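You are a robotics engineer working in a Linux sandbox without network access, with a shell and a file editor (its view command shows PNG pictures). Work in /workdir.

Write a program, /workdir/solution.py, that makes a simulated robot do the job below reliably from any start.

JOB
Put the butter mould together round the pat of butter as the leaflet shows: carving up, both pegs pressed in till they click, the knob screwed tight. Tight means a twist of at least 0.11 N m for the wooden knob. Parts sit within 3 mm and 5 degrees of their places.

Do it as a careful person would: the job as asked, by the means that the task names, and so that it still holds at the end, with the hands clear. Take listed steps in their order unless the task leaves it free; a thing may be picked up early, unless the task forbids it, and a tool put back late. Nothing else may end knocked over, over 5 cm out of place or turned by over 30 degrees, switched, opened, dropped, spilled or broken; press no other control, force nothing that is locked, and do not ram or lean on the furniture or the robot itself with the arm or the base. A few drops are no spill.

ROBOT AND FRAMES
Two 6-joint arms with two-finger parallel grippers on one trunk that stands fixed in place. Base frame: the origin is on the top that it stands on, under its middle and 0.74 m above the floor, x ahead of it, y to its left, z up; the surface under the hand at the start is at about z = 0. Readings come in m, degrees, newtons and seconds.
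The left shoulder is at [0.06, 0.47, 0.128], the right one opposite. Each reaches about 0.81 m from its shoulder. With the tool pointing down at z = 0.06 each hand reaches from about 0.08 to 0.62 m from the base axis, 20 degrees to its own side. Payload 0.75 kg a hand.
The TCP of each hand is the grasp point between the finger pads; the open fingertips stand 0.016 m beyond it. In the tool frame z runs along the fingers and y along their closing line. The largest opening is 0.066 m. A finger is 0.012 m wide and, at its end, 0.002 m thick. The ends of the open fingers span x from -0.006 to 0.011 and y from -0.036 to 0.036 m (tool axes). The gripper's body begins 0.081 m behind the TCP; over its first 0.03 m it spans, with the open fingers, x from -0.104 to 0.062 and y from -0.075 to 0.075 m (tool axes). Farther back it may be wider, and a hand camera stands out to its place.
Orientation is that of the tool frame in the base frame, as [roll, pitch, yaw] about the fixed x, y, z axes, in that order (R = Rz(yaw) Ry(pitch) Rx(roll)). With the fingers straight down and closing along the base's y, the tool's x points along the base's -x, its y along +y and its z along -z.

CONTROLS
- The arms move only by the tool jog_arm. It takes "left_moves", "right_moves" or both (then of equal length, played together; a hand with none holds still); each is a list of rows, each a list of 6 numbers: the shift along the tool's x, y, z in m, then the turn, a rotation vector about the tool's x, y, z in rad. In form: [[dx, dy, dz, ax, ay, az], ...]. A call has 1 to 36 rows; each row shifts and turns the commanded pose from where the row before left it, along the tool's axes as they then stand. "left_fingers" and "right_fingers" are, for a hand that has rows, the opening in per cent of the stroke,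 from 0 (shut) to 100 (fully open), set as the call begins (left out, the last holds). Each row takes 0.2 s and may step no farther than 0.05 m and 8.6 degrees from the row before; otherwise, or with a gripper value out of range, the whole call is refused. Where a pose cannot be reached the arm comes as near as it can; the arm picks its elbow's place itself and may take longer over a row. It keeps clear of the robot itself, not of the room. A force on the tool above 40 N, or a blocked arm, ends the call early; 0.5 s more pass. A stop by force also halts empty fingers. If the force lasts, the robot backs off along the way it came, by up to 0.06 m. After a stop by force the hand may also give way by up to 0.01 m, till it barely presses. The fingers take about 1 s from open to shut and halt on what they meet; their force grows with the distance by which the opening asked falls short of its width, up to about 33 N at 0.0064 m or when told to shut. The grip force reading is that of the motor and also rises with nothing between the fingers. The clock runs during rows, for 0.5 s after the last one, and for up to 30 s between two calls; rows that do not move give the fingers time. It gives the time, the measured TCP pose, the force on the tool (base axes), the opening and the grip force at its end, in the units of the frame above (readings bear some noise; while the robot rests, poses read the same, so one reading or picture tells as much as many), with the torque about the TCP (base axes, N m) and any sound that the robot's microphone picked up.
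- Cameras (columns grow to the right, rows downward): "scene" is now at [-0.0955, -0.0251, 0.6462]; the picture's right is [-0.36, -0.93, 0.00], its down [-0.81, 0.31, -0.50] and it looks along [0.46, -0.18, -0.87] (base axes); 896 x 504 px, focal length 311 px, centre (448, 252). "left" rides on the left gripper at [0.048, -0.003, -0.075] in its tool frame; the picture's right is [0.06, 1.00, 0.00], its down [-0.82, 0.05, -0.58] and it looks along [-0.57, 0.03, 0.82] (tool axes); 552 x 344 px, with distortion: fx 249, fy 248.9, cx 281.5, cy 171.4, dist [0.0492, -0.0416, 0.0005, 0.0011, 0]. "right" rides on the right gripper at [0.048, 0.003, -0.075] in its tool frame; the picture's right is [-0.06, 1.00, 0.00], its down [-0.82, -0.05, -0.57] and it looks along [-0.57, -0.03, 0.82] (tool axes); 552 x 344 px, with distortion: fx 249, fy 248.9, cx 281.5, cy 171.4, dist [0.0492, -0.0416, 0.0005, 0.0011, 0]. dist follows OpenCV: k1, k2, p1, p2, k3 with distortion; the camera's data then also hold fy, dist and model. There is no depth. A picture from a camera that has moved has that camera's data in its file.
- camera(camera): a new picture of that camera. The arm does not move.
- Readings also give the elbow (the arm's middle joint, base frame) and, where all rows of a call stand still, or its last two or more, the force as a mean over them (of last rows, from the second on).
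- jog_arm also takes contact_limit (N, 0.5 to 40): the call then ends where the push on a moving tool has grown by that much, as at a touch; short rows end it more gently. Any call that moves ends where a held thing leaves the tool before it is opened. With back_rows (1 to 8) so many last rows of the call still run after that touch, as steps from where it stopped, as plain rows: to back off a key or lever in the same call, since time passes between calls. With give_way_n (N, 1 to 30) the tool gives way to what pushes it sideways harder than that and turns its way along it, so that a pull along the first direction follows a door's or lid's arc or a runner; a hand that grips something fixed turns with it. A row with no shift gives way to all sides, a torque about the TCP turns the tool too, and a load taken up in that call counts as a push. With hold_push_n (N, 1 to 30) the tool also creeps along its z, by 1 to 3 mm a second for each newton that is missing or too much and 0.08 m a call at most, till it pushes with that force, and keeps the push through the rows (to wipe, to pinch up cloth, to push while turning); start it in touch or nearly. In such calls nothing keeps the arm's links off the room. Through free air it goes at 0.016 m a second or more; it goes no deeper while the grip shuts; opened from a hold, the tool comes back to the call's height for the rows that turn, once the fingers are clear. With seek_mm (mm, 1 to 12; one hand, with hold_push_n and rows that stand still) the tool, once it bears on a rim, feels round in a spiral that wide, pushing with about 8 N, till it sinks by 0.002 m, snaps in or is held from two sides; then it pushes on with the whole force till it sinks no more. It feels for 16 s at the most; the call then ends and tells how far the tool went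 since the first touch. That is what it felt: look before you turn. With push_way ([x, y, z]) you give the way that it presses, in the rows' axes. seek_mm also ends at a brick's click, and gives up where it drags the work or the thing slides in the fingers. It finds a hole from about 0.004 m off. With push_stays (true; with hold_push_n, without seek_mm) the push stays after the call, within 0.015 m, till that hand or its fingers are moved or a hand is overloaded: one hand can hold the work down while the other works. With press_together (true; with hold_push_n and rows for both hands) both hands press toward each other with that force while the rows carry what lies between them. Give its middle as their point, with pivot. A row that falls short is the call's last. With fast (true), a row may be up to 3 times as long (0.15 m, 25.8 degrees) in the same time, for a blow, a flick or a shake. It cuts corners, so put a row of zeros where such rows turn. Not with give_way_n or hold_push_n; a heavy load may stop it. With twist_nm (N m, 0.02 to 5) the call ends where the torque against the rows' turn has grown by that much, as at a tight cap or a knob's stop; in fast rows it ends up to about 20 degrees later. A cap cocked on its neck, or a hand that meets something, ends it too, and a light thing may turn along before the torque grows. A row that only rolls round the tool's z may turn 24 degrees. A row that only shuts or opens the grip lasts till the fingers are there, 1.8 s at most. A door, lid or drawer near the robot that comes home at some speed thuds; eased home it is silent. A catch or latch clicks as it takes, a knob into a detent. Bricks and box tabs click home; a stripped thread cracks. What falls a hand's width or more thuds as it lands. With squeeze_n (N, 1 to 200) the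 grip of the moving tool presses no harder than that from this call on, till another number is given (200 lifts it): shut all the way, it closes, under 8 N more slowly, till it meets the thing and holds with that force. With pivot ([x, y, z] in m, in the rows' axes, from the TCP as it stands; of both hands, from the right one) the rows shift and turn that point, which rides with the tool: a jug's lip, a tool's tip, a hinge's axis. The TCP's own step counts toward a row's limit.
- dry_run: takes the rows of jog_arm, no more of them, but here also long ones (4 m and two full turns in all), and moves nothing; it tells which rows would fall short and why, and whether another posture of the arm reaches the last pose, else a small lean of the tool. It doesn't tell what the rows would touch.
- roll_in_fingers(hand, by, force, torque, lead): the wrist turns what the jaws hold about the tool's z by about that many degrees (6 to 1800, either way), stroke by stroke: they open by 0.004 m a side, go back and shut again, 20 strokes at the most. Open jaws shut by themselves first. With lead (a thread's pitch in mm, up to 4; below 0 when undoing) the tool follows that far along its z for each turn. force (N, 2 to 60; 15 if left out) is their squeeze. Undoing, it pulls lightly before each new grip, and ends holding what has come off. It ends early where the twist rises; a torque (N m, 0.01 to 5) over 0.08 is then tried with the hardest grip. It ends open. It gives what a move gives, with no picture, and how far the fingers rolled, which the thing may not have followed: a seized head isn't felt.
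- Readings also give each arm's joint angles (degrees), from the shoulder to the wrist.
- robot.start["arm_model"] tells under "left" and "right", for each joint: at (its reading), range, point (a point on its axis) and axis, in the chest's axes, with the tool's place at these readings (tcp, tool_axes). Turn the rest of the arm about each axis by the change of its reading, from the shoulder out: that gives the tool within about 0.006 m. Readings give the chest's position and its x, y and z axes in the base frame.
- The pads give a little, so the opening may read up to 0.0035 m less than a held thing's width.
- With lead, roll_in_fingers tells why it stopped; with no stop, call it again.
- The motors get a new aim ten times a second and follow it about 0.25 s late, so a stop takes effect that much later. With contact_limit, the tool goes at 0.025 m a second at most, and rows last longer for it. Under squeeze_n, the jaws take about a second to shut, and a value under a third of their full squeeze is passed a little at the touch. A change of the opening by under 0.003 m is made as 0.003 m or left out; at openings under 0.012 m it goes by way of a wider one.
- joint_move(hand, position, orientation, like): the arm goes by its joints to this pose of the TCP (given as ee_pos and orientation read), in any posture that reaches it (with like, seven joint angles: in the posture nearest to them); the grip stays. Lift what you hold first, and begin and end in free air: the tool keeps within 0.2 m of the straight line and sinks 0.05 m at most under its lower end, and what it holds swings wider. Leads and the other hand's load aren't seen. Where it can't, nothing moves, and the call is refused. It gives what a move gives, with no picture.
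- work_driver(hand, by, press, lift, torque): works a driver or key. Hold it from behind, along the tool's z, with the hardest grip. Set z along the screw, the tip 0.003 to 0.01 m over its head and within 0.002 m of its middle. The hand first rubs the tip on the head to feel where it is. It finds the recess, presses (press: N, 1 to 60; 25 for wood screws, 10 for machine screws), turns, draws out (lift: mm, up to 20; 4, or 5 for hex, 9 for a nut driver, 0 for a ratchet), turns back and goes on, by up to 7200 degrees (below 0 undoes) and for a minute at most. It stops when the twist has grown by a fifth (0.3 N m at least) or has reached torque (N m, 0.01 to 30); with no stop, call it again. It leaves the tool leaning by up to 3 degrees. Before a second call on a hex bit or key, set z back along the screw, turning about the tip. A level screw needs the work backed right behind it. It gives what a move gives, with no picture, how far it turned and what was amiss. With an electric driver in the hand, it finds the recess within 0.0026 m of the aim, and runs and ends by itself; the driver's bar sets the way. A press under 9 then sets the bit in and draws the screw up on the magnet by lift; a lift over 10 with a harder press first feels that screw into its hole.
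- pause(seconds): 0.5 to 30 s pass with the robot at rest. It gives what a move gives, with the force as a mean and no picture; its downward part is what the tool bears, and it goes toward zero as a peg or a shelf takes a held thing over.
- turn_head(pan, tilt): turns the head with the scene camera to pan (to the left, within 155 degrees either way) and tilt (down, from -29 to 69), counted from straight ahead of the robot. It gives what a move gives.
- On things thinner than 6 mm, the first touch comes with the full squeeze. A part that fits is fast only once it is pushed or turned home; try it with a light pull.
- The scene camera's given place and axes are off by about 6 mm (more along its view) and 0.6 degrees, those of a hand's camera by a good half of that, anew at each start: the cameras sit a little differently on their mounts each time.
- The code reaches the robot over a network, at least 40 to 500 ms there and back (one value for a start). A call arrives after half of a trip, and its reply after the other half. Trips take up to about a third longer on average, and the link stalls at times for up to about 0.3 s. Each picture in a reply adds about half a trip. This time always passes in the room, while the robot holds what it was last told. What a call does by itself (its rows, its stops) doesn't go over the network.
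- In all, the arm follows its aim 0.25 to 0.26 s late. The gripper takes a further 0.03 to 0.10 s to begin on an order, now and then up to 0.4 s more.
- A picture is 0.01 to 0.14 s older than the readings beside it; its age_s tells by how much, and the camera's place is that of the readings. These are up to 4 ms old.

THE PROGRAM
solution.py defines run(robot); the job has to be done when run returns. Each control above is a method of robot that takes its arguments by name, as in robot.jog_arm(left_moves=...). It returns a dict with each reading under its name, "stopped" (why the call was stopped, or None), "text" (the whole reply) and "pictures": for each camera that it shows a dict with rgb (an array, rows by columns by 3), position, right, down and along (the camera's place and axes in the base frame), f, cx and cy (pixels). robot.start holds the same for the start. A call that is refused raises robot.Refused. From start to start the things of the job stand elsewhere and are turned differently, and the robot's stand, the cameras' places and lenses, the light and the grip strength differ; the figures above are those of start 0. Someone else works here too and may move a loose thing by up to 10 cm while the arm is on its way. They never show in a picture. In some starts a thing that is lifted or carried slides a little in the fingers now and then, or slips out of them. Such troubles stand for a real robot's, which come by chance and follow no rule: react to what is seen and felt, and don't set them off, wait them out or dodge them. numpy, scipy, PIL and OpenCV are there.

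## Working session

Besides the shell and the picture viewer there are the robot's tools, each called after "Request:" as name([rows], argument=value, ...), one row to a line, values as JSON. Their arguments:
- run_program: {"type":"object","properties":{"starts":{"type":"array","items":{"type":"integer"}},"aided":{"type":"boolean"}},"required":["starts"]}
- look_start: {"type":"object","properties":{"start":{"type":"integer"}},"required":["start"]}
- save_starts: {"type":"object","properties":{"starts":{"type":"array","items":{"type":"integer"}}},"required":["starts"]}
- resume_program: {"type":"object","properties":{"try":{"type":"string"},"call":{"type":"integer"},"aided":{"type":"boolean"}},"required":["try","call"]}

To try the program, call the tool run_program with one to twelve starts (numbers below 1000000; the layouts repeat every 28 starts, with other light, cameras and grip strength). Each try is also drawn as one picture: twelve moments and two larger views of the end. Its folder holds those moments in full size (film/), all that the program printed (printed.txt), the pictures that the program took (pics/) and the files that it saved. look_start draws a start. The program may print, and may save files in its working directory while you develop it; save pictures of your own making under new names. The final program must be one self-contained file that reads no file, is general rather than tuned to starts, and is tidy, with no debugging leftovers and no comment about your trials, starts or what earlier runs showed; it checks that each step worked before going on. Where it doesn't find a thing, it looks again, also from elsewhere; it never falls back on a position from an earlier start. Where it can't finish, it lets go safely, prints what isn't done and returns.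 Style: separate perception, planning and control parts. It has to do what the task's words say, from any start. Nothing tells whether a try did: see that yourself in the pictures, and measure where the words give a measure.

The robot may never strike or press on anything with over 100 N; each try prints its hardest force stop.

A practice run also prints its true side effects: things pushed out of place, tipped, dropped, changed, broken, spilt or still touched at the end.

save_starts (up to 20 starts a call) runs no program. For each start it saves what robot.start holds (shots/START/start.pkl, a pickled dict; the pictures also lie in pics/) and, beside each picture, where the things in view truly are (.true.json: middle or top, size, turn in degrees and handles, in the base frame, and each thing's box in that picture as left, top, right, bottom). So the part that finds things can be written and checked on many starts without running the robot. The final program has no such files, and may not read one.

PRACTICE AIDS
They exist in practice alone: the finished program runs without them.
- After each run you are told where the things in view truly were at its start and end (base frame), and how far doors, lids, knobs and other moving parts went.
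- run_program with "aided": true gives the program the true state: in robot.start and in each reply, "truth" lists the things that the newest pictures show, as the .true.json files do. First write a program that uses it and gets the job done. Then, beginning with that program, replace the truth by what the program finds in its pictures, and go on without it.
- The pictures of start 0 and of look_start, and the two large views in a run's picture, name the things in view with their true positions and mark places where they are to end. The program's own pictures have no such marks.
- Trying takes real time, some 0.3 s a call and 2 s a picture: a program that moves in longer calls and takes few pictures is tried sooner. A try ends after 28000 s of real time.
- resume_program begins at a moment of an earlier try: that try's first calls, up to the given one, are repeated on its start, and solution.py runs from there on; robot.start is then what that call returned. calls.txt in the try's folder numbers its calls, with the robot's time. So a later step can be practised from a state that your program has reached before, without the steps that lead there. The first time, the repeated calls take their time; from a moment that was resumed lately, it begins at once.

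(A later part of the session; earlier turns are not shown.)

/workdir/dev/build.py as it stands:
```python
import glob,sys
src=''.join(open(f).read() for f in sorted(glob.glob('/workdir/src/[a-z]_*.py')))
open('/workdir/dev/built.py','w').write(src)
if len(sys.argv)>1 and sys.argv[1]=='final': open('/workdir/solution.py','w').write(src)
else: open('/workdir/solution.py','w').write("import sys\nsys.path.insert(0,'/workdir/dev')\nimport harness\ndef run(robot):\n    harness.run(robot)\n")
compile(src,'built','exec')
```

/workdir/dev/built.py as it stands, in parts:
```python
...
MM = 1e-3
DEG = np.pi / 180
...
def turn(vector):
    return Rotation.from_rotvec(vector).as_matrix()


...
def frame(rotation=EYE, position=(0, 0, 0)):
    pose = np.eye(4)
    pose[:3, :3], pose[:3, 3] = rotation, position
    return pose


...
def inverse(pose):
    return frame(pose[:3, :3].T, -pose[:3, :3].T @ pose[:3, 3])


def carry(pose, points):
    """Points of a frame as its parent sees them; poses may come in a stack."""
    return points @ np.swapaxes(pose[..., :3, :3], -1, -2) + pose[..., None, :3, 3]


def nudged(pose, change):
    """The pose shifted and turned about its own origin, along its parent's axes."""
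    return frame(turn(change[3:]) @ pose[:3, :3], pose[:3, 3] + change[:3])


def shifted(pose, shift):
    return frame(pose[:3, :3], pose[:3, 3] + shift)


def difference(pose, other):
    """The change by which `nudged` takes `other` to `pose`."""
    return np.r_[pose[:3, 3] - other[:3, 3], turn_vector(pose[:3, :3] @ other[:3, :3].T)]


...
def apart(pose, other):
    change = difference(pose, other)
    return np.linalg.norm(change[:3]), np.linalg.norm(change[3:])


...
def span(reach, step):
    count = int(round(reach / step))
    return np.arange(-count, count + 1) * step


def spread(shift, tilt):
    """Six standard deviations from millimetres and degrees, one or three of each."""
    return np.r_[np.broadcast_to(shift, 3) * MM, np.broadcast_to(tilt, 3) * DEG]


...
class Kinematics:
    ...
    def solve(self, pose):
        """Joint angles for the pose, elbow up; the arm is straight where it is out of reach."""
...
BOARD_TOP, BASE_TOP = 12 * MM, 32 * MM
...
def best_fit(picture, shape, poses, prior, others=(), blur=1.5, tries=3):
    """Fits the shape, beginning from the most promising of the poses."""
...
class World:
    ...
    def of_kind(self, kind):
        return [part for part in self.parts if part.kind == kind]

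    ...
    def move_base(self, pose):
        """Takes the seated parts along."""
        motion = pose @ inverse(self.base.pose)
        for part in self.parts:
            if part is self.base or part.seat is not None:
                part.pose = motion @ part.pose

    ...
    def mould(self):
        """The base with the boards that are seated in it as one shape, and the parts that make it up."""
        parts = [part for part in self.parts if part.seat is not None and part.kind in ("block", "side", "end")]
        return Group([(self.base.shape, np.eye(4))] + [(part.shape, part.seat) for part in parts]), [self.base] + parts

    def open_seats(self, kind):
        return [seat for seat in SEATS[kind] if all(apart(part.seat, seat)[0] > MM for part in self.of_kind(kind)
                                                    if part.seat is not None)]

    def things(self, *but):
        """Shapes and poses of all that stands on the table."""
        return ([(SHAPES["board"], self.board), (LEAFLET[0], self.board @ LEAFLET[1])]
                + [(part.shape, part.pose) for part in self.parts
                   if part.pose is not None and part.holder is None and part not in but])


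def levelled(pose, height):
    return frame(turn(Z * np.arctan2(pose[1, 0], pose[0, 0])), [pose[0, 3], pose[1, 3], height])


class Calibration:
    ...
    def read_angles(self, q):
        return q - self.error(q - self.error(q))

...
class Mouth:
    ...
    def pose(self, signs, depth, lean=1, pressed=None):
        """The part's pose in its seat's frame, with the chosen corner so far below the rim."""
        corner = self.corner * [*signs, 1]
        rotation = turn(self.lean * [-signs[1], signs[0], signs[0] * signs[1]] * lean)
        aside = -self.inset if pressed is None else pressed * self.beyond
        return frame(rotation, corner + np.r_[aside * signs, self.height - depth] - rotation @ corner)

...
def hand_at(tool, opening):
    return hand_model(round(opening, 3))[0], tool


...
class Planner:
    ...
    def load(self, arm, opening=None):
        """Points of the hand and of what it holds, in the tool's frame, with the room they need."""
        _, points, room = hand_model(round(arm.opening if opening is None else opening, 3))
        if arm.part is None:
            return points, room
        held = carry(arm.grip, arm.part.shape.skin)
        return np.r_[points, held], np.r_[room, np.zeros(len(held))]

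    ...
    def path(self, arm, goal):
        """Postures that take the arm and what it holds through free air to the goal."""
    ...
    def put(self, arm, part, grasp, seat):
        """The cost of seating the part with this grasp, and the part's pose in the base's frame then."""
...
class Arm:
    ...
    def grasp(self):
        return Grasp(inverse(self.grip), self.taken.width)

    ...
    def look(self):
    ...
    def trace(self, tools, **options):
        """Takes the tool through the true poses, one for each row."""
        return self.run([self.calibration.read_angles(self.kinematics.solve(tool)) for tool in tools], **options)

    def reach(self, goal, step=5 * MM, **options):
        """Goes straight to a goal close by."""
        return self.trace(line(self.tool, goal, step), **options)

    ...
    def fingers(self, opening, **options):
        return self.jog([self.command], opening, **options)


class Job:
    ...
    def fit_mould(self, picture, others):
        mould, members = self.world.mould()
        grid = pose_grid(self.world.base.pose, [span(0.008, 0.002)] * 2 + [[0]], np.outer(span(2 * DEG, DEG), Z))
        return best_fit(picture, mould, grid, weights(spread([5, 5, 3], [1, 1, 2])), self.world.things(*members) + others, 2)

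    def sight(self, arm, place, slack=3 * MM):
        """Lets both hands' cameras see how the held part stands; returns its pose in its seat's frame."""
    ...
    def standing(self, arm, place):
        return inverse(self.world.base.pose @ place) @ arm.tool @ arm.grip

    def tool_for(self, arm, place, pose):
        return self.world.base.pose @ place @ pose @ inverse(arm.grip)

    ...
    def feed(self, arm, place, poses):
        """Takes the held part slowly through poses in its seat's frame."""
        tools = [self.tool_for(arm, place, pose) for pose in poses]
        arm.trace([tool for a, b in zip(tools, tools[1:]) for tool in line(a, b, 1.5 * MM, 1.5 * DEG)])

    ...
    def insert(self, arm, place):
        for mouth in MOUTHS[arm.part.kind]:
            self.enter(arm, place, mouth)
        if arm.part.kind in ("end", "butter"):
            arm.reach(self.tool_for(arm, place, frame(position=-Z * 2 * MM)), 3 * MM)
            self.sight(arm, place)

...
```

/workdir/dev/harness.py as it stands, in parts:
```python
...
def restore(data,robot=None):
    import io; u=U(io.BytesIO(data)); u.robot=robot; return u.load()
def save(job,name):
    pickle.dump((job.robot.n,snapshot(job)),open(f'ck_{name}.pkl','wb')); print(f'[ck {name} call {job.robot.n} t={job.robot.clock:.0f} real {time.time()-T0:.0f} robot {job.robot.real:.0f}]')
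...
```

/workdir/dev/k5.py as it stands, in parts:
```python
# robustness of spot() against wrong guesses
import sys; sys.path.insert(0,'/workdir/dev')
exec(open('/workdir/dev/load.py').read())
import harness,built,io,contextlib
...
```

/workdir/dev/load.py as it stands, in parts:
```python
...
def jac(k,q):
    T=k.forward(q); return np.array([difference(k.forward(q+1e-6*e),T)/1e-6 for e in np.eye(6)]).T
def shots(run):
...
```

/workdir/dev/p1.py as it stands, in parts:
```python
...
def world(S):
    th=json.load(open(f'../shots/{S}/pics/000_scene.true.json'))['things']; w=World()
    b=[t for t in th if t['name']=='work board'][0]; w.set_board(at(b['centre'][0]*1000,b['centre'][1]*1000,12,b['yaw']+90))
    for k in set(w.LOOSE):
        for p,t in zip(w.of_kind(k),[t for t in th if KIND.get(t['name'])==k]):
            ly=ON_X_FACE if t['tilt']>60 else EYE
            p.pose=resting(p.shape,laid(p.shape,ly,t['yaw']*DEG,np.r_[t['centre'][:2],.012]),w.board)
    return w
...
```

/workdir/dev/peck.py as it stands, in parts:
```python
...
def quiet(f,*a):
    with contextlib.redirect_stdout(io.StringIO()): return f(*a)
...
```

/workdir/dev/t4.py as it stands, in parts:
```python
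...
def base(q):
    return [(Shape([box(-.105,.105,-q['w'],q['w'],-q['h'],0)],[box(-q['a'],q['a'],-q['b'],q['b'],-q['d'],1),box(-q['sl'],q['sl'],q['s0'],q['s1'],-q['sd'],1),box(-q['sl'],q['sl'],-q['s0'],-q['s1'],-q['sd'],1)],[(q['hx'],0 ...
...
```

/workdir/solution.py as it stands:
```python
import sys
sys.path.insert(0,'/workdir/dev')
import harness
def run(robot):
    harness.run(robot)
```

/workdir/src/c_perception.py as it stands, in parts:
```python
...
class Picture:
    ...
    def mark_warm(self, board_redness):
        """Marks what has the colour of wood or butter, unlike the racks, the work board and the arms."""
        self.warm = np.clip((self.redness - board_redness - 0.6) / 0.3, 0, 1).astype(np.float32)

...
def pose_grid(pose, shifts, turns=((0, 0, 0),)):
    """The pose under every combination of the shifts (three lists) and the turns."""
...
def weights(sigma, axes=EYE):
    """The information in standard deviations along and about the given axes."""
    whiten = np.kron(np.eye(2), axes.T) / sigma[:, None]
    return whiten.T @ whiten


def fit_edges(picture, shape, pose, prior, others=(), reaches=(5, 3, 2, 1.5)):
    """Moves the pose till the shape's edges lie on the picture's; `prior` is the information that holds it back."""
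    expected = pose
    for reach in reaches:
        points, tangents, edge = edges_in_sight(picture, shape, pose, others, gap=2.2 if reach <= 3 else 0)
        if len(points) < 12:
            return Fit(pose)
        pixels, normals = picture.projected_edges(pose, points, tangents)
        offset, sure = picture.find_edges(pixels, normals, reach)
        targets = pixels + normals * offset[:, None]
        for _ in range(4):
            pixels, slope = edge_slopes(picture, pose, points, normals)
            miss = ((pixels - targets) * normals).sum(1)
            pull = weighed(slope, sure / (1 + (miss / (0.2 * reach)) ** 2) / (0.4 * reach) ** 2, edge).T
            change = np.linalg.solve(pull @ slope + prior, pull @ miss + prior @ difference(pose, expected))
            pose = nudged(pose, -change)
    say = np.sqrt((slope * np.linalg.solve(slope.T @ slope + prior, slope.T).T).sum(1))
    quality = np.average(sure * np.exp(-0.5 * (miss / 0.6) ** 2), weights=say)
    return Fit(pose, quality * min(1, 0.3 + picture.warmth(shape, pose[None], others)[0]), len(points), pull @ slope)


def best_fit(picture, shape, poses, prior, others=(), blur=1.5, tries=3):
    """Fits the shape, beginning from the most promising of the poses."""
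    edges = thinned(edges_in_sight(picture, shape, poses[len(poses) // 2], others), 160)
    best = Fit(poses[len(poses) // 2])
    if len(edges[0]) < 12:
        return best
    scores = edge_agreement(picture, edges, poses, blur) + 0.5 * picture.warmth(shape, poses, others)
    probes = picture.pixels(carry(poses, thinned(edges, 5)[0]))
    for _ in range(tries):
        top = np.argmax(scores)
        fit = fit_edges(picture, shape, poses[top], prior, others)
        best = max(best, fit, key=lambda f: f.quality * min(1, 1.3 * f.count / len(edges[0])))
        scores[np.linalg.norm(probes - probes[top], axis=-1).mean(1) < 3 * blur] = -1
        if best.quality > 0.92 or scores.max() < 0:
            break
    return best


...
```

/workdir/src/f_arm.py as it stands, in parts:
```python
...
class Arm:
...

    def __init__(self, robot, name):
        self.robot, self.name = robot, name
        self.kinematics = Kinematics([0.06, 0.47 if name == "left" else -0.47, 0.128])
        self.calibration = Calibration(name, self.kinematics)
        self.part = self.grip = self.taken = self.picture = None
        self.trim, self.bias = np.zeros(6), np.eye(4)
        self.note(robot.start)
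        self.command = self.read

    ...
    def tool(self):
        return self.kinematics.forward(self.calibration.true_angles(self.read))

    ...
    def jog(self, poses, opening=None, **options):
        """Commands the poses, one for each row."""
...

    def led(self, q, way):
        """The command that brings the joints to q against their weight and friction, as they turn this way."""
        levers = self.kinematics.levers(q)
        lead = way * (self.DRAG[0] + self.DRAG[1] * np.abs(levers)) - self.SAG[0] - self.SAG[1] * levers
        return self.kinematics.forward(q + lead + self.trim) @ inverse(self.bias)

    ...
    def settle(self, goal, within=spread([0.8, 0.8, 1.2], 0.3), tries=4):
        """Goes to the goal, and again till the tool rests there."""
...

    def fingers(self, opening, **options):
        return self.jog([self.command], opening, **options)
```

View /tmp/a.png

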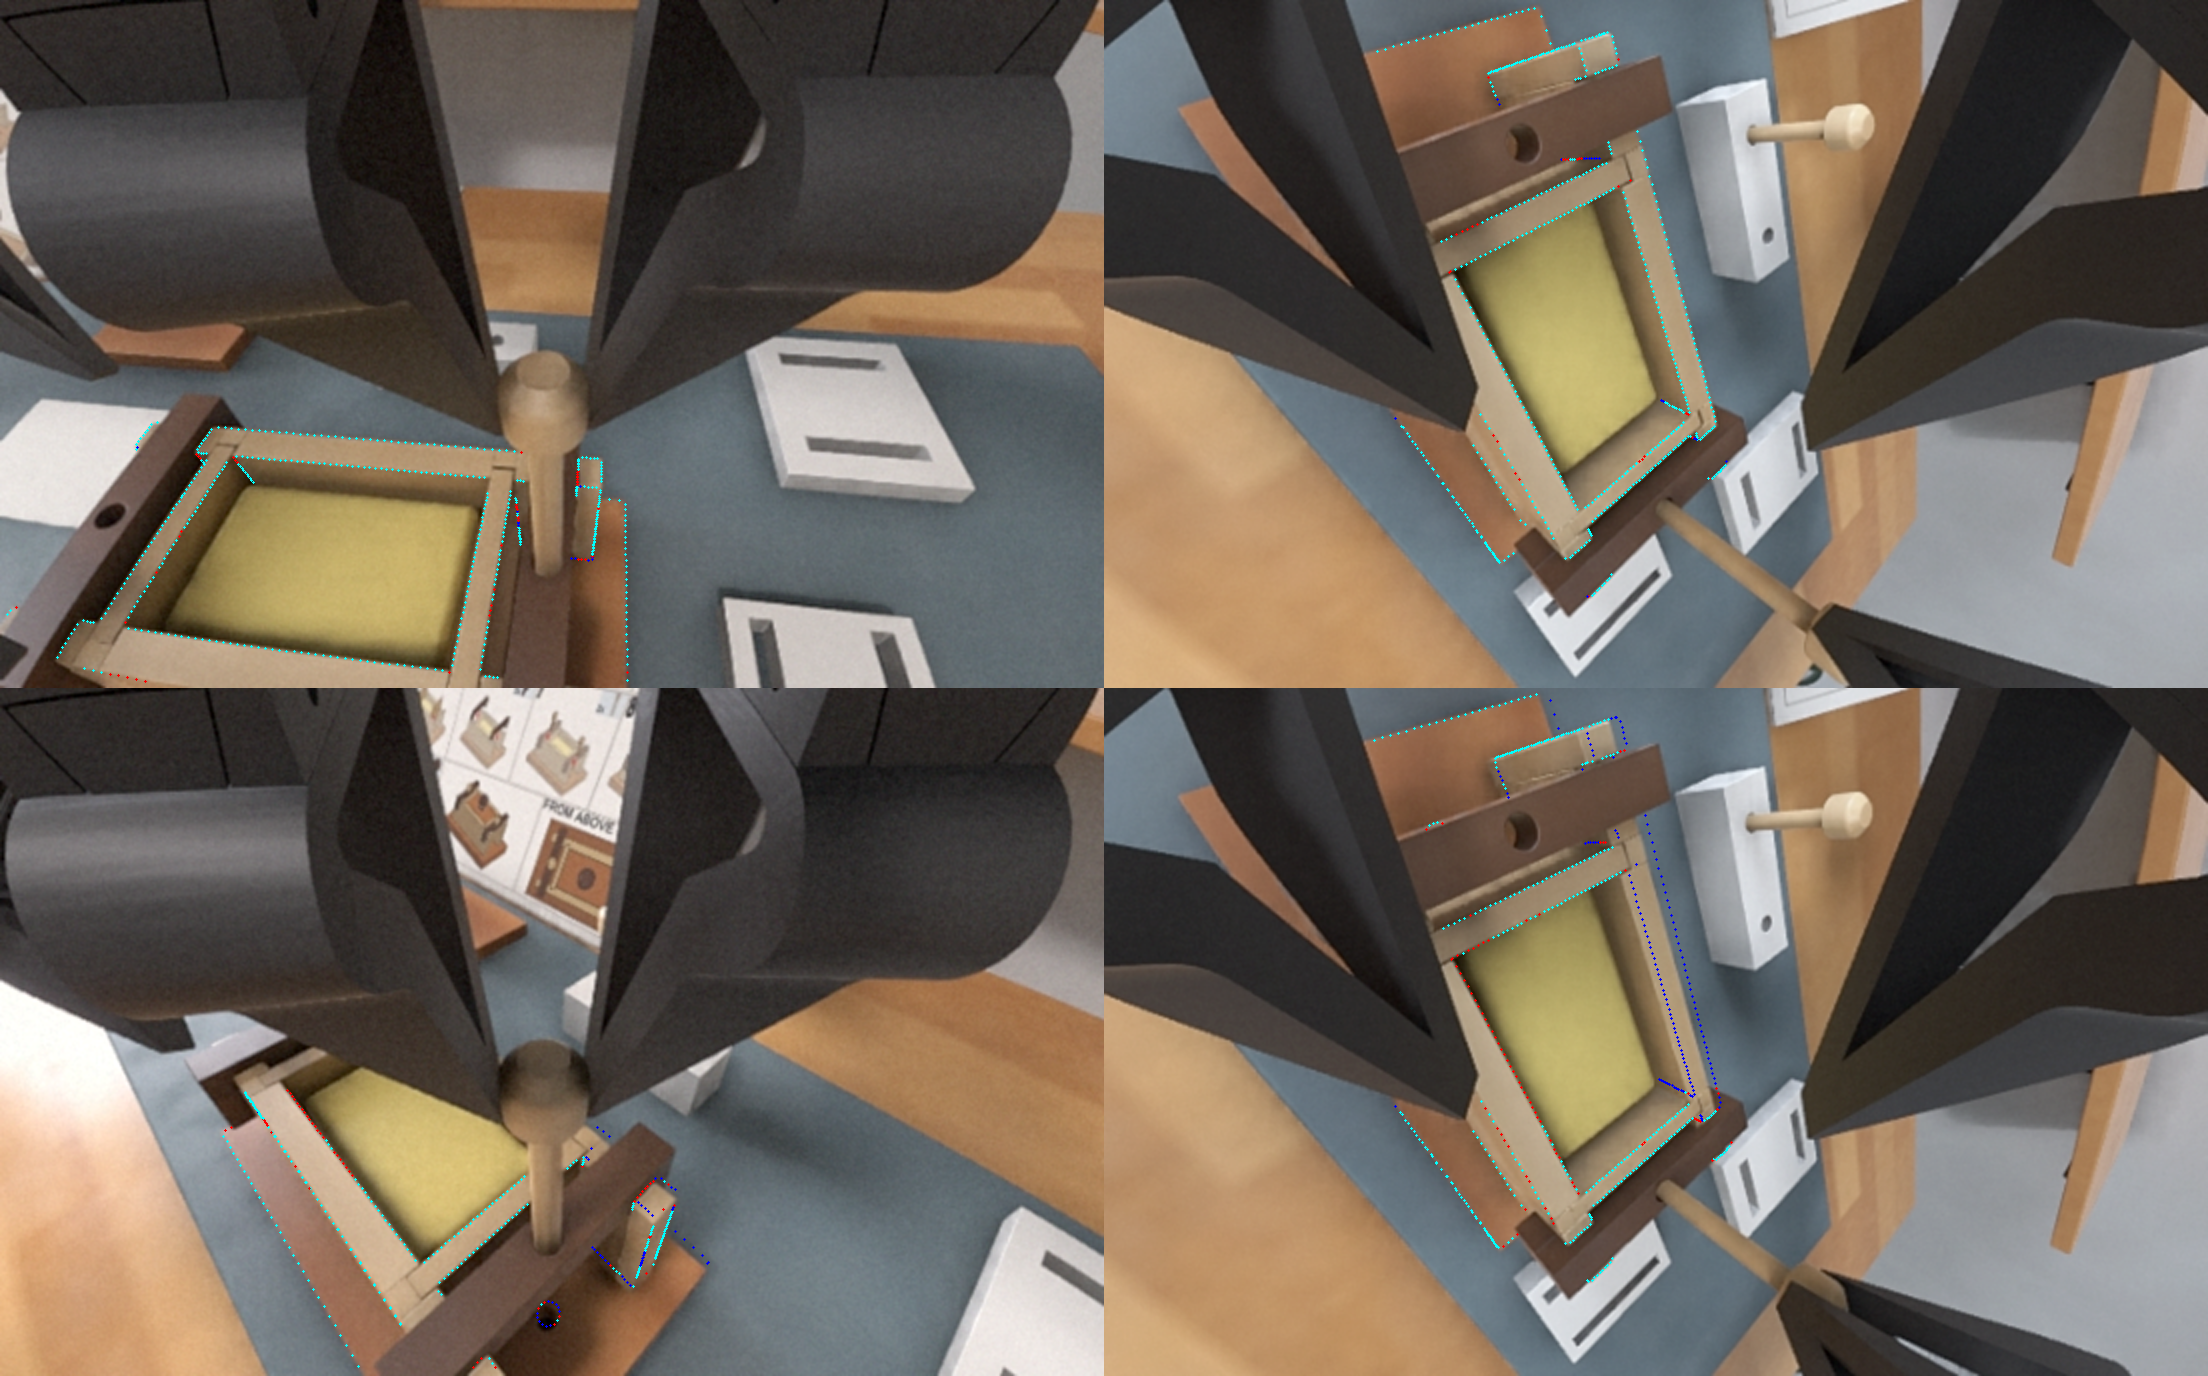

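```bash
cd /workdir; cat > dev/b1.py <<'E'
import sys; sys.path.insert(0,'/workdir/dev')
exec(open('/workdir/dev/load.py').read())
cases=[]
for run,ns in (('029',(349,350,355,356,358,359)),('028',(200,201,207,208,246,247,300,301)),('033',(361,362))):
    sh=shots(run)
    for n in ns:
        n=min(sh,key=lambda m:abs(m-n)); p,a,job=sh[n]; A=[x for x in job.arms if x.part]
        if not A: continue
        A=A[0]; p.mark_warm(a.calibration.board_redness); hand=[hand_at(A.tool,A.opening)] if a is not A else []
        m,mem=job.world.mould(); cases.append((n,p,job,m,mem,hand+[(A.part.shape,A.tool@A.grip)]))
src=open('/workdir/src/c_perception.py').read()
def variant(name,subs,zs,step=.002,blur=2):
    s=src
    for a,b in subs: assert a in s; s=s.replace(a,b)
    g=dict(globals()); exec(s,g); rng=np.random.default_rng(0); t=time.time(); out=[]
    for n,p,job,m,mem,oth in cases:
        b0=levelled(job.world.base.pose,BASE_TOP); q=[]
        for k in range(6):
            b=nudged(b0,rng.normal(size=6)*spread(2.5,.6)); job.world.move_base(b)
            grid=pose_grid(b,[span(.008,step)]*2+[zs],np.outer(span(2*DEG,DEG),Z))
            q.append(g['best_fit'](p,m,grid,weights(spread([5,5,3],[1,1,2])),job.world.things(*mem)+oth,blur).quality)
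        job.world.move_base(b0); out.append(q)
    out=np.array(out); print(name,f'{out.mean():.3f} good {(out>out.max(1)[:,None]-.04).mean():.2f} t {(time.time()-t)/out.size:.2f}',out.max(1),flush=True)
W='(0.2 * reach)'
variant('base',[],[0])
variant('soft',[(W,'(0.1 * reach ** 2 + 0.1)')],[0])
variant('soft+z',[(W,'(0.1 * reach ** 2 + 0.1)')],span(.003,.003))
variant('soft55',[(W,'(0.1 * reach ** 2 + 0.1)'),('(5, 3, 2, 1.5)','(6, 4, 3, 2, 1.5)')],[0])
variant('softer55',[(W,'(0.15 * reach ** 2)'),('(5, 3, 2, 1.5)','(6, 4, 3, 2, 1.5)')],[0])
variant('softer55z',[(W,'(0.15 * reach ** 2)'),('(5, 3, 2, 1.5)','(6, 4, 3, 2, 1.5)')],span(.003,.003))
E
python dev/b1.py
```

```text
base 0.730 good 0.69 t 0.41 [0.82 0.86 0.74 0.87 0.76 0.84 0.74 0.8  0.58 0.73 0.76 0.75 0.8  0.8  0.78 0.84]
soft 0.566 good 0.80 t 0.44 [0.64 0.72 0.57 0.66 0.5  0.62 0.74 0.8  0.57 0.73 0.76 0.75 0.77 0.18 0.2  0.26]
soft+z 0.226 good 0.99 t 0.29 [0.27 0.13 0.   0.   0.   0.   0.74 0.8  0.58 0.73 0.22 0.12 0.   0.   0.   0.11]
soft55 0.176 good 1.00 t 0.18 [0.   0.   0.   0.   0.   0.   0.74 0.8  0.57 0.73 0.   0.   0.   0.   0.   0.  ]
softer55 0.169 good 0.92 t 0.18 [0.   0.   0.   0.   0.   0.   0.74 0.8  0.57 0.73 0.   0.   0.   0.   0.   0.  ]
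softer55z 0.058 good 0.94 t 0.18 [0.   0.   0.   0.   0.   0.   0.23 0.36 0.28 0.19 0.   0.   0.   0.   0.   0.  ]/workdir/src/a_geometry.py:50: RuntimeWarning: overflow encountered in matmul
  return frame(pose[:3, :3].T, -pose[:3, :3].T @ pose[:3, 3])
/workdir/src/a_geometry.py:123: RuntimeWarning: invalid value encountered in subtract
  ray = eye - points
/workdir/dev/built.py:850: RuntimeWarning: overflow encountered in matmul
  part.pose = motion @ part.pose
/workdir/src/a_geometry.py:55: RuntimeWarning: invalid value encountered in matmul
  return points @ np.swapaxes(pose[..., :3, :3], -1, -2) + pose[..., None, :3, 3]
/workdir/src/a_geometry.py:55: RuntimeWarning: invalid value encountered in add
  return points @ np.swapaxes(pose[..., :3, :3], -1, -2) + pose[..., None, :3, 3]
/workdir/dev/built.py:50: RuntimeWarning: invalid value encountered in matmul
  return frame(pose[:3, :3].T, -pose[:3, :3].T @ pose[:3, 3])
/workdir/dev/built.py:847: RuntimeWarning: invalid value encountered in matmul
  motion = pose @ inverse(self.base.pose)
/workdir/dev/built.py:850: RuntimeWarning: invalid value encountered in matmul
  part.pose = motion @ part.pose
/workdir/dev/built.py:50: RuntimeWarning: overflow encountered in matmul
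  return frame(pose[:3, :3].T, -pose[:3, :3].T @ pose[:3, 3])
```

```bash
cd /workdir; python - <<'E'
p='src/d_world.py'; s=open(p).read()
s=s.replace('''        motion = pose @ inverse(self.base.pose)
        for part in self.parts:
            if part is self.base or part.seat is not None:
                part.pose = motion @ part.pose
''','''        self.base.pose = pose
        for part in self.parts:
            if part.seat is not None:
                part.pose = pose @ part.seat
''')
open(p,'w').write(s)
E
python dev/build.py; python dev/b1.py
```

```text
base 0.761 good 0.89 t 0.40 [0.82 0.85 0.79 0.87 0.78 0.85 0.73 0.8  0.58 0.73 0.75 0.75 0.8  0.8  0.8  0.86]
soft 0.761 good 0.88 t 0.37 [0.81 0.85 0.79 0.87 0.78 0.85 0.74 0.8  0.58 0.73 0.75 0.75 0.8  0.8  0.8  0.86]
soft+z 0.771 good 0.90 t 0.38 [0.82 0.85 0.79 0.87 0.78 0.85 0.73 0.8  0.58 0.73 0.75 0.75 0.8  0.8  0.81 0.86]
soft55 0.765 good 0.90 t 0.44 [0.81 0.85 0.79 0.87 0.78 0.84 0.73 0.8  0.58 0.73 0.76 0.75 0.8  0.8  0.8  0.86]
softer55 0.763 good 0.89 t 0.48 [0.82 0.85 0.79 0.87 0.77 0.84 0.73 0.8  0.57 0.73 0.75 0.75 0.8  0.8  0.8  0.86]
softer55z 0.770 good 0.90 t 0.48 [0.82 0.85 0.79 0.87 0.77 0.85 0.73 0.8  0.57 0.74 0.75 0.75 0.8  0.8  0.8  0.86]
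```

```bash
cd /workdir; python - <<'E'
p='src/g_job.py'; s=open(p).read()
s=s.replace("[span(0.008, 0.002)] * 2 + [[0]], np.outer(span(2 * DEG, DEG), Z))","[span(0.008, 0.002)] * 2 + [span(0.003, 0.003)], np.outer(span(2 * DEG, DEG), Z))")
open(p,'w').write(s)
E
cat > dev/exp.py <<'E'
from built import *
import built,harness,time,pickle
from harness import save
from peck import quiet,S
RESUME=('028_start28','peghover')
def main(job):
    a=job.arms[1]; w=job.world; part=a.part; w.move_base(levelled(w.base.pose,BASE_TOP))
    a.bias=nudged(np.eye(4),np.array([.24,-.67,-.23,0,-.09,.11])*S); job.arms[0].bias=nudged(np.eye(4),np.array([0,-.1,-.58,0,-.07,.15])*S)
    seat=min(w.open_seats('peg'),key=lambda s:np.linalg.norm((w.base.pose@s)[:3,3]-(a.tool@a.grip)[:3,3]))
    place=job.place=job.planner.put(a,a.part,a.grasp(),seat)[1]; print('place',place[:2,0])
    up=lambda h,e=(0,0): frame(position=place[:3,:3].T@np.array([*e,h])*MM)
    def tip():
        T=inverse(seat)@place@job.standing(a,place); return np.r_[carry(T,np.array([[0,0,-.0965]]))[0]*1000+[0,0,87.5],T[:2,3]*1000]
    a.reach(job.tool_for(a,place,up(77+6)),4*MM); quiet(job.sight,a,place)
    quiet(a.settle,job.tool_for(a,place,up(77+2))); print(tip())
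    job.feed(a,place,[up(79),up(55)]); job.sight(a,place); print(tip()); a.reach(job.tool_for(a,place,up(12)),3*MM); save(job,'p12')
    for e in ((0,0),(1,0),(-1,0),(0,1),(0,-1),(2,0),(-2,0),(0,2),(0,-2),(0,0)):
        quiet(a.settle,job.tool_for(a,place,up(12,e)),spread([.5,.5,1],.3),3); t0=tip()
        job.feed(a,place,[up(12,e),up(3,e)]); print(e,'before',t0,'after',tip(),'F',a.force)
    save(job,'pin')
    a.fingers(0.03)
E
python dev/build.py
```

```text
(no output)
```

Request:
resume_program(try="028_start28", call=338)

```text
start 28: the program ran to its end; ended at 846 s after 46 calls; force stops 0; side effects: none; picture: runs/034_start28/film.png
truly, at the start (base frame, m): butter mould base middle [0.315, -0.06, 0.022], turned -90.0 degrees; carved print block middle [0.235, 0.264, 0.018], turned 169.0 degrees; butter pat middle [0.385, 0.116, 0.034], turned 1.0 degrees; grooved side board middle [0.423, -0.295, 0.052], turned -90.0 degrees; grooved side board middle [0.487, -0.295, 0.052], turned -90.0 degrees; end board middle [0.295, -0.221, 0.043], turned -90.0 degrees; end board middle [0.295, -0.269, 0.043], turned -90.0 degrees; clamp yoke middle [0.19, -0.256, 0.023], turned 128.0 degrees; clamp yoke middle [0.272, -0.431, 0.029], turned 172.0 degrees; press plate middle [0.48, 0.14, 0.022], turned -90.0 degrees; locking peg middle [0.465, -0.032, 0.06], turned -90.0 degrees; locking peg middle [0.465, -0.088, 0.06], turned -90.0 degrees; wooden knob middle [0.401, 0.306, 0.028], turned -9.0 degrees; work board middle [0.38, -0.06, 0.024], turned -90.0 degrees; butter mould leaflet middle [0.645, 0.21, 0.133], turned -90.0 degrees
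truly, at the end (base frame, m): butter mould base middle [0.315, -0.06, 0.022], turned -90.0 degrees; butter pat middle [0.315, -0.058, 0.06], turned -91.0 degrees; grooved side board middle [0.279, -0.06, 0.058], turned -90.0 degrees; grooved side board middle [0.351, -0.06, 0.058], turned 89.0 degrees; end board middle [0.314, -0.114, 0.063], turned -90.0 degrees; end board middle [0.315, -0.006, 0.063], turned -90.0 degrees; clamp yoke middle [0.314, -0.133, 0.083], turned 89.0 degrees; clamp yoke middle [0.315, 0.012, 0.083], turned 90.0 degrees; press plate middle [0.48, 0.14, 0.022], turned -90.0 degrees; locking peg middle [0.465, -0.032, 0.06], turned -90.0 degrees; locking peg middle [0.313, -0.134, 0.08], turned -114.0 degrees; wooden knob middle [0.401, 0.306, 0.028], turned -9.0 degrees; work board middle [0.38, -0.06, 0.024], turned -90.0 degrees; butter mould leaflet middle [0.645, 0.21, 0.133], turned -90.0 degrees
place [-0.5  -0.87]
[ 0.35 -0.09 69.47  0.07 -0.17]
  fits 0.80/480 0.80/88 0.89/569 0.91/64
    fuse [1. 1. 1. 1.] [0.96 0.01 0.98 0.49 0.01 0.09]
  base [ 0.04  0.68 -0.34  0.1  -0.07  0.07] grip [-0.09  0.07  0.28  0.6  -0.12 -0.13]
  stands [ 0.31  0.85 55.85 -0.11 -0.38  0.13]
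[ 0.1  -1.15 46.85  0.58 -0.69]
[ck p12 call 346 t=775 real 22 robot 19]
(0, 0) before [-0.17 -1.26  1.99 -0.19 -1.3 ] after [ 0.08 -0.57 -3.83 -0.39 -0.05] F [2.  1.3 1.8]
(1, 0) before [0.5  0.54 2.89 0.51 0.45] after [ 1.5  -2.08 -3.54  1.39 -1.64] F [ 0.  -1.9  0.3]
(-1, 0) before [-1.28  0.44  3.48 -1.09  0.25] after [ 0.34 -1.13 -3.62 -0.27 -0.66] F [-0.9 -1.3 -1.4]
(0, 1) before [0.2  0.5  2.89 0.01 0.54] after [ 1.27 -0.96 -3.72  0.81 -0.45] F [1.2 1.1 2.9]
(0, -1) before [-0.08 -1.    2.98 -0.08 -1.08] after [ 0.75 -1.71 -3.72  0.32 -1.36] F [0.4 1.5 0.2]
(2, 0) before [ 2.09 -0.35  4.3   2.1  -0.45] after [ 1.84 -1.23 -4.12  1.82 -1.13] F [-0.6 -0.8  0.6]
(-2, 0) before [-1.12  1.25  3.2  -1.28  1.14] after [ 0.15 -3.49 -1.38 -0.15 -2.37] F [1.3 2.6 6.1]
(0, 2) before [-0.34  0.73  1.95 -0.2   0.85] after [ 0.57 -0.15 -1.22  0.09  0.37] F [4.8 4.8 6.2]
(0, -2) before [-0.25 -1.64  2.97 -0.09 -1.68] after [ 1.01 -4.49 -1.78  0.77 -3.57] F [1.6 1.2 2.6]
(0, 0) before [-0.73  0.17  2.55 -0.4   0.16] after [ 0.3  -2.45 -1.69  0.07 -1.54] F [-1.7 -4.4  0.3]
[ck pin call 383 t=845 real 108 robot 105]
[ck end call 384 t=846 real 109 robot 106]
```

```bash
cd /workdir; cat > dev/exp.py <<'E'
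from built import *
import built,harness,time,pickle
from harness import save
from peck import quiet,S
RESUME=('034_start28','p12')
def main(job):
    a=job.arms[1]; w=job.world; part=a.part; place=job.place
    seat=min(w.open_seats('peg'),key=lambda s:np.linalg.norm((w.base.pose@s)[:3,3]-(a.tool@a.grip)[:3,3]))
    up=lambda h,e=(0,0): frame(position=place[:3,:3].T@np.array([*e,h])*MM)
    def tip():
        T=inverse(seat)@place@job.standing(a,place); return np.r_[carry(T,np.array([[0,0,-.0965]]))[0]*1000+[0,0,87.5],T[:2,3]*1000]
    quiet(a.settle,job.tool_for(a,place,up(12)),spread([.5,.5,1],.3),3); print(tip()); prev=12
    for h in (3,0,-3,-6):
        job.feed(a,place,[up(prev),up(h)]); prev=h; print(h-9,tip(),'F',a.force)
    part.pose=a.tool@a.grip; a.trace([a.tool]); a.fingers(0.03); part.holder=a.part=None
    def see():
        p=a.look(); grid=pose_grid(w.base.pose@place,[span(2*MM,MM)]*2+[span(12*MM,MM)])
        f=best_fit(p,part.shape,grid,weights(spread([.7,.7,5],.5)),w.things(part)); print('peg',round(f.quality,2),f.count,difference(inverse(w.base.pose@place)@f.pose,np.eye(4))/S); part.pose=f.pose
    see()
    a.reach(shifted(a.tool,Z*0.03)); see(); a.fingers(0,squeeze_n=200); save(job,'free')
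E
python dev/build.py
```

```text
(no output)
```

Request:
resume_program(try="034_start28", call=346)

```text
start 28: the program ran to its end; ended at 796 s after 13 calls; force stops 0; side effects: none; picture: runs/035_start28/film.png
truly, at the start (base frame, m): butter mould base middle [0.315, -0.06, 0.022], turned -90.0 degrees; carved print block middle [0.235, 0.264, 0.018], turned 169.0 degrees; butter pat middle [0.385, 0.116, 0.034], turned 1.0 degrees; grooved side board middle [0.423, -0.295, 0.052], turned -90.0 degrees; grooved side board middle [0.487, -0.295, 0.052], turned -90.0 degrees; end board middle [0.295, -0.221, 0.043], turned -90.0 degrees; end board middle [0.295, -0.269, 0.043], turned -90.0 degrees; clamp yoke middle [0.19, -0.256, 0.023], turned 128.0 degrees; clamp yoke middle [0.272, -0.431, 0.029], turned 172.0 degrees; press plate middle [0.48, 0.14, 0.022], turned -90.0 degrees; locking peg middle [0.465, -0.032, 0.06], turned -90.0 degrees; locking peg middle [0.465, -0.088, 0.06], turned -90.0 degrees; wooden knob middle [0.401, 0.306, 0.028], turned -9.0 degrees; work board middle [0.38, -0.06, 0.024], turned -90.0 degrees; butter mould leaflet middle [0.645, 0.21, 0.133], turned -90.0 degrees
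truly, at the end (base frame, m): butter mould base middle [0.315, -0.06, 0.022], turned -90.0 degrees; butter pat middle [0.315, -0.058, 0.06], turned -90.0 degrees; grooved side board middle [0.279, -0.06, 0.058], turned -90.0 degrees; grooved side board middle [0.351, -0.06, 0.058], turned 90.0 degrees; end board middle [0.315, -0.114, 0.063], turned -90.0 degrees; end board middle [0.315, -0.006, 0.063], turned -90.0 degrees; clamp yoke middle [0.316, -0.133, 0.083], turned 90.0 degrees; clamp yoke middle [0.315, 0.012, 0.083], turned 90.0 degrees; press plate middle [0.48, 0.14, 0.022], turned -90.0 degrees; locking peg middle [0.465, -0.032, 0.06], turned -90.0 degrees; locking peg middle [0.316, -0.133, 0.072], turned -116.0 degrees; wooden knob middle [0.401, 0.306, 0.028], turned -9.0 degrees; work board middle [0.38, -0.06, 0.024], turned -90.0 degrees; butter mould leaflet middle [0.645, 0.21, 0.133], turned -90.0 degrees
[-1.25  0.1   2.96 -0.89 -0.05]
-6 [ 0.31 -1.74 -5.44  0.01 -1.17] F [3.9 4.8 3.3]
-9 [ 0.61 -1.9  -7.04  0.11 -1.19] F [1.6 1.2 0.7]
-12 [ 1.01 -2.55 -7.33  0.31 -1.72] F [-0.7 -0.8  2.2]
-15 [ 1.71 -3.36 -8.61  0.6  -2.27] F [ 0.3 -0.9  6.3]
peg 0.74 60 [ 1.71  1.46  0.84 -0.    0.23 -0.  ]
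peg 0.84 59 [ 1.53  1.38  0.87 -0.07  0.11 -0.  ]
[ck free call 359 t=796 real 15 robot 14]
[ck end call 359 t=796 real 15 robot 14]
```

```bash
cd /workdir; cat > /tmp/z.py <<'E'
import sys; sys.path.insert(0,'/workdir/dev')
exec(open('/workdir/dev/load.py').read())
import harness
rd=lambda r,n:frame(Rotation.from_euler('xyz',r[n+'_orientation'],degrees=True).as_matrix(),r[n+'_ee_pos'])
st,L=pickle.load(open('/workdir/runs/030_start28/log.pkl','rb'))
job=harness.restore(pickle.load(open('/workdir/runs/030_start28/ck_above.pkl','rb'))[1]); a=job.arms[1]; k=a.kinematics; cmd=a.command
for n,name,kw,r,_ in L:
    if n>367 and name=='jog_arm' and not r['stopped']:
        for m in kw['right_moves']: cmd=cmd@frame(turn(m[3:]),m[:3])
        q=k.solve(rd(r,'right')); J=jac(k,q); W=np.r_[r['right_wrist_force'],r['right_moment']]
        print(n,'dq',(q-k.solve(cmd))/DEG,'tau',J.T@W,W)
print(q/DEG, J[2])
E
python /tmp/z.py
```

```text
368 dq [-0.12  1.11 -0.29  0.1   0.15 -0.2 ] tau [-0.03 -1.08 -1.31 -0.03 -0.56 -0.  ] [1.2  1.2  2.2  0.22 0.02 0.05]
369 dq [-0.03  0.79 -0.59 -0.08  0.27 -0.19] tau [ 0.25 -2.93 -3.95 -0.13 -1.27  0.05] [ 3.4   5.5   7.6  -0.07  0.24 -0.07]
370 dq [-0.14  0.41 -0.79 -0.05  0.41 -0.26] tau [ 0.13 -4.67 -4.4  -0.3  -0.72  0.03] [ 1.8   3.   11.7  -0.15  0.24 -0.06]
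371 dq [-0.19  0.06 -1.05 -0.07  0.38 -0.36] tau [ 0.08 -5.58 -3.84 -0.29 -0.03  0.03] [-0.9  -0.7  13.3  -0.04  0.16 -0.04]
372 dq [-0.22 -0.52 -0.95 -0.16  0.13 -0.09] tau [-0.13 -6.96 -4.92 -0.51 -0.4  -0.02] [-0.4  -1.3  15.8   0.23  0.02  0.08]
373 dq [-0.16 -0.8  -1.27 -0.42  0.43 -0.08] tau [-0.09 -8.93 -7.67 -0.7  -1.09  0.02] [ 2.3   2.7  21.6  -0.1   0.32 -0.04]
374 dq [-0.27 -1.21 -1.42 -0.45  0.32 -0.23] tau [ -0.13 -10.63  -8.64  -0.71  -0.99   0.1 ] [ 1.5   1.8  25.5  -0.08  0.39 -0.11]
375 dq [-0.28 -1.55 -1.61 -0.65  0.2  -0.2 ] tau [  0.26 -12.56  -9.89  -0.82  -1.07   0.05] [ 0.3   1.6  29.8  -0.11  0.3  -0.07]
[ 56.45   8.67  96.44 -12.46  64.42  45.12] [ 0.   -0.43 -0.33 -0.04 -0.03  0.  ]
```

```bash
cd /workdir; python - <<'E'
p='src/f_arm.py'; s=open(p).read()
s=s.replace('''
    def __init__(self, robot, name):''','''    # How far each joint gives for a newton metre.
    GIVE = np.array([0.23, 0.23, 0.15, 0.95, 0.95, 0.95]) * DEG

    def __init__(self, robot, name):''',1)
s=s.replace('''    def led(self, q, way):
        """The command that brings the joints to q against their weight and friction, as they turn this way."""
        levers = self.kinematics.levers(q)
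        lead = way * (self.DRAG[0] + self.DRAG[1] * np.abs(levers)) - self.SAG[0] - self.SAG[1] * levers
''','''    def led(self, q, way, push=0):
        """The command that brings the joints to q against their weight, their friction and a downward push."""
        levers = self.kinematics.levers(q)
        lead = way * (self.DRAG[0] + self.DRAG[1] * np.abs(levers)) - self.SAG[0] - self.SAG[1] * levers
        lead += push * self.GIVE * levers
''')
s=s.replace('''    def fingers(self''','''    def press(self, tool, forces):
        """Pushes straight down at this pose, with one of the forces for each row."""
        q = self.calibration.read_angles(self.kinematics.solve(tool))
        return self.jog([self.led(q, 0, force) for force in forces])

    def fingers(self''')
open(p,'w').write(s)
E
cat > dev/exp.py <<'E'
from built import *
import built,harness,time,pickle
from harness import save
from peck import quiet,S
RESUME=('035_start28','free')
def main(job):
    a=job.arms[1]; w=job.world; place=job.place; part=min(w.of_kind('peg'),key=lambda p:apart(p.pose,w.base.pose@place)[0])
    R=a.tool[:3,:3]; top=(w.base.pose@place)[:3,3]
    tool=lambda h: frame(R,top+Z*h*MM-R@np.array([4,0,17])*MM)
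    a.settle(tool(3)); a.look(); save(job,'above'); a.reach(tool(-1),2*MM)
    for F in range(3,36,3):
        r=a.press(tool(-1),[F-1.5,F]); print(F,'force',a.force,'read',difference(a.tool,tool(0))/S,'click' in r['text'],r['stopped'])
        if 'click' in r['text']: print(r['text'][-300:], [k for k in r.keys() if 'left' not in k and 'right' not in k]); break
    a.look()
    a.reach(tool(15)); a.fingers(0.03)
    p=a.look(); grid=pose_grid(w.base.pose@place,[span(2*MM,MM)]*2+[span(12*MM,MM)])
    f=best_fit(p,part.shape,grid,weights(spread([.7,.7,5],.5)),w.things(part)); print('peg',round(f.quality,2),f.count,difference(inverse(w.base.pose@place)@f.pose,np.eye(4))/S); part.pose=f.pose; part.seat=place
E
python dev/build.py
```

```text
(no output)
```

Request:
resume_program(try="035_start28", call=359)

```text
start 28: the program ran to its end; ended at 823 s after 20 calls; force stops 0; side effects: none; picture: runs/036_start28/film.png
truly, at the start (base frame, m): butter mould base middle [0.315, -0.06, 0.022], turned -90.0 degrees; carved print block middle [0.235, 0.264, 0.018], turned 169.0 degrees; butter pat middle [0.385, 0.116, 0.034], turned 1.0 degrees; grooved side board middle [0.423, -0.295, 0.052], turned -90.0 degrees; grooved side board middle [0.487, -0.295, 0.052], turned -90.0 degrees; end board middle [0.295, -0.221, 0.043], turned -90.0 degrees; end board middle [0.295, -0.269, 0.043], turned -90.0 degrees; clamp yoke middle [0.19, -0.256, 0.023], turned 128.0 degrees; clamp yoke middle [0.272, -0.431, 0.029], turned 172.0 degrees; press plate middle [0.48, 0.14, 0.022], turned -90.0 degrees; locking peg middle [0.465, -0.032, 0.06], turned -90.0 degrees; locking peg middle [0.465, -0.088, 0.06], turned -90.0 degrees; wooden knob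 middle [0.401, 0.306, 0.028], turned -9.0 degrees; work board middle [0.38, -0.06, 0.024], turned -90.0 degrees; butter mould leaflet middle [0.645, 0.21, 0.133], turned -90.0 degrees
truly, at the end (base frame, m): butter mould base middle [0.315, -0.06, 0.022], turned -90.0 degrees; butter pat middle [0.315, -0.058, 0.06], turned -90.0 degrees; grooved side board middle [0.279, -0.06, 0.058], turned -90.0 degrees; grooved side board middle [0.351, -0.06, 0.058], turned 90.0 degrees; end board middle [0.316, -0.114, 0.063], turned -90.0 degrees; end board middle [0.315, -0.006, 0.063], turned -90.0 degrees; clamp yoke middle [0.315, -0.133, 0.083], turned 90.0 degrees; clamp yoke middle [0.315, 0.013, 0.083], turned 90.0 degrees; press plate middle [0.48, 0.14, 0.022], turned -90.0 degrees; locking peg middle [0.465, -0.032, 0.06], turned -90.0 degrees; locking peg middle [0.315, -0.133, 0.068], turned -116.0 degrees; wooden knob middle [0.401, 0.306, 0.028], turned -9.0 degrees; work board middle [0.38, -0.06, 0.024], turned -90.0 degrees; butter mould leaflet middle [0.645, 0.21, 0.133], turned -90.0 degrees
   settle [-0.98 -0.4  -0.76 -0.19  0.05  0.09]
   settle [-0.17  1.08  1.05  0.07 -0.18  0.03]
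   settle [ 0.45  0.29  0.87  0.06 -0.1   0.13]
[ck above call 363 t=801 real 2 robot 2]
3 force [ 0.3 -0.8  2.9] read [ 0.18  0.27  0.42  0.22 -0.25 -0.13] False None
6 force [-0.3  0.7  5.2] read [ 0.09  0.27  0.34  0.32 -0.23 -0.11] False None
9 force [-0.8  2.8  9.9] read [-0.51  0.78  0.36  0.39 -0.11 -0.19] False None
12 force [ 2.6  3.6 13.9] read [-0.61  0.79  0.17  0.36 -0.01 -0.18] False None
15 force [0.7 0.7 9.1] read [-1.61  0.33 -3.94 -0.07  0.5  -0.24] False None
18 force [-0.8 -0.6 12.1] read [-2.02  0.42 -4.25 -0.16  0.47 -0.06] False None
21 force [-0.3  1.1 17.2] read [-2.43  0.63 -4.36 -0.28  0.55 -0.08] False None
24 force [-2.4 -4.  16.7] read [-2.52  0.53 -4.34 -0.19  0.57 -0.06] False None
27 force [-3.5 -6.6 18.4] read [-2.52  0.43 -4.35 -0.19  0.57 -0.16] False None
30 force [-3.2 -4.7 22.1] read [-2.62  0.35 -4.44 -0.21  0.66 -0.06] False None
33 force [-2.1 -2.4 28.6] read [-2.52  0.36 -4.53 -0.24  0.77 -0.25] False None
peg 0.9 59 [ 0.11  0.84 -4.46 -0.04  0.11  0.  ]
[ck end call 379 t=822 real 23 robot 23]
```

```bash
cd /workdir; python - <<'E'
import pickle,sys
sys.path.insert(0,'/workdir/dev')
st,L=pickle.load(open('/workdir/runs/036_start28/log.pkl','rb'))
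for n,name,kw,r,_ in L:
    if n in (369,370,371): print(n,[ (k,v) for k,v in r.items() if 'left' not in k and 'right' not in k and k!='text']); print(r['text'][:200],'...',r['text'][-350:])
E
```

```text
369 [('stopped', None), ('clock', 809.8), ('chest position', [-0.0001, 0.0001, 0.1282]), ('chest axes', [[1.0, 0.0, 0.0001], [0.0, 1.0, 0.0], [-0.0001, 0.0, 1.0]]), ('head pan, tilt', [-0.1, 58.1]), ('heard', 'snap'), ('pictures', {})]
clock: 809.8
left_ee_pos: [0.2875, -0.0209, 0.1675]
left_orientation: [-123.4, -36.9, -156.3]
left_wrist_force: [1.3, -0.7, -0.1]
left_moment: [0.01, 0.05, 0.01]
left_opening: 0.0661
left_grasp_force: ... : 0.0
right_grasp_force: 19.7
right_joint angles: [57.3, 10.2, 0.0, 96.3, -11.1, 67.5, 46.2]
right_elbow: [0.1201, -0.3761, 0.4129]
right joints allow a turn about the tool's z of: [130.0, -220.0]
chest position: [-0.0001, 0.0001, 0.1282]
chest axes: [[1.0, 0.0, 0.0001], [0.0, 1.0, 0.0], [-0.0001, 0.0, 1.0]]
head pan, tilt: [-0.1, 58.1]
heard: snap
370 [('stopped', None), ('clock', 811.1), ('chest position', [-0.0001, 0.0001, 0.1282]), ('chest axes', [[1.0, 0.0, 0.0001], [0.0, 1.0, -0.0001], [-0.0001, 0.0001, 1.0]]), ('head pan, tilt', [-0.1, 58.1]), ('pictures', {})]
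clock: 811.1
left_ee_pos: [0.2875, -0.0209, 0.1675]
left_orientation: [-123.4, -36.9, -156.3]
left_wrist_force: [-0.5, -0.6, -0.6]
left_moment: [0.0, -0.01, 0.01]
left_opening: 0.0661
left_grasp_force ... ening: 0.0
right_grasp_force: 19.7
right_joint angles: [57.4, 10.2, 0.0, 96.3, -11.1, 67.5, 46.2]
right_elbow: [0.1201, -0.3761, 0.4129]
right joints allow a turn about the tool's z of: [130.0, -220.0]
chest position: [-0.0001, 0.0001, 0.1282]
chest axes: [[1.0, 0.0, 0.0001], [0.0, 1.0, -0.0001], [-0.0001, 0.0001, 1.0]]
head pan, tilt: [-0.1, 58.1]
371 [('stopped', None), ('clock', 812.4), ('chest position', [-0.0001, 0.0001, 0.1282]), ('chest axes', [[1.0, 0.0, 0.0002], [0.0, 1.0, -0.0001], [-0.0002, 0.0001, 1.0]]), ('head pan, tilt', [-0.1, 58.1]), ('pictures', {})]
clock: 812.4
left_ee_pos: [0.2875, -0.0209, 0.1675]
left_orientation: [-123.4, -36.9, -156.3]
left_wrist_force: [0.2, -0.3, -1.1]
left_moment: [0.01, -0.01, 0.02]
left_opening: 0.0661
left_grasp_force ... ening: 0.0
right_grasp_force: 19.2
right_joint angles: [57.5, 10.2, 0.0, 96.3, -11.1, 67.5, 46.2]
right_elbow: [0.1201, -0.3761, 0.4129]
right joints allow a turn about the tool's z of: [130.0, -220.0]
chest position: [-0.0001, 0.0001, 0.1282]
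chest axes: [[1.0, 0.0, 0.0002], [0.0, 1.0, -0.0001], [-0.0002, 0.0001, 1.0]]
head pan, tilt: [-0.1, 58.1]
```

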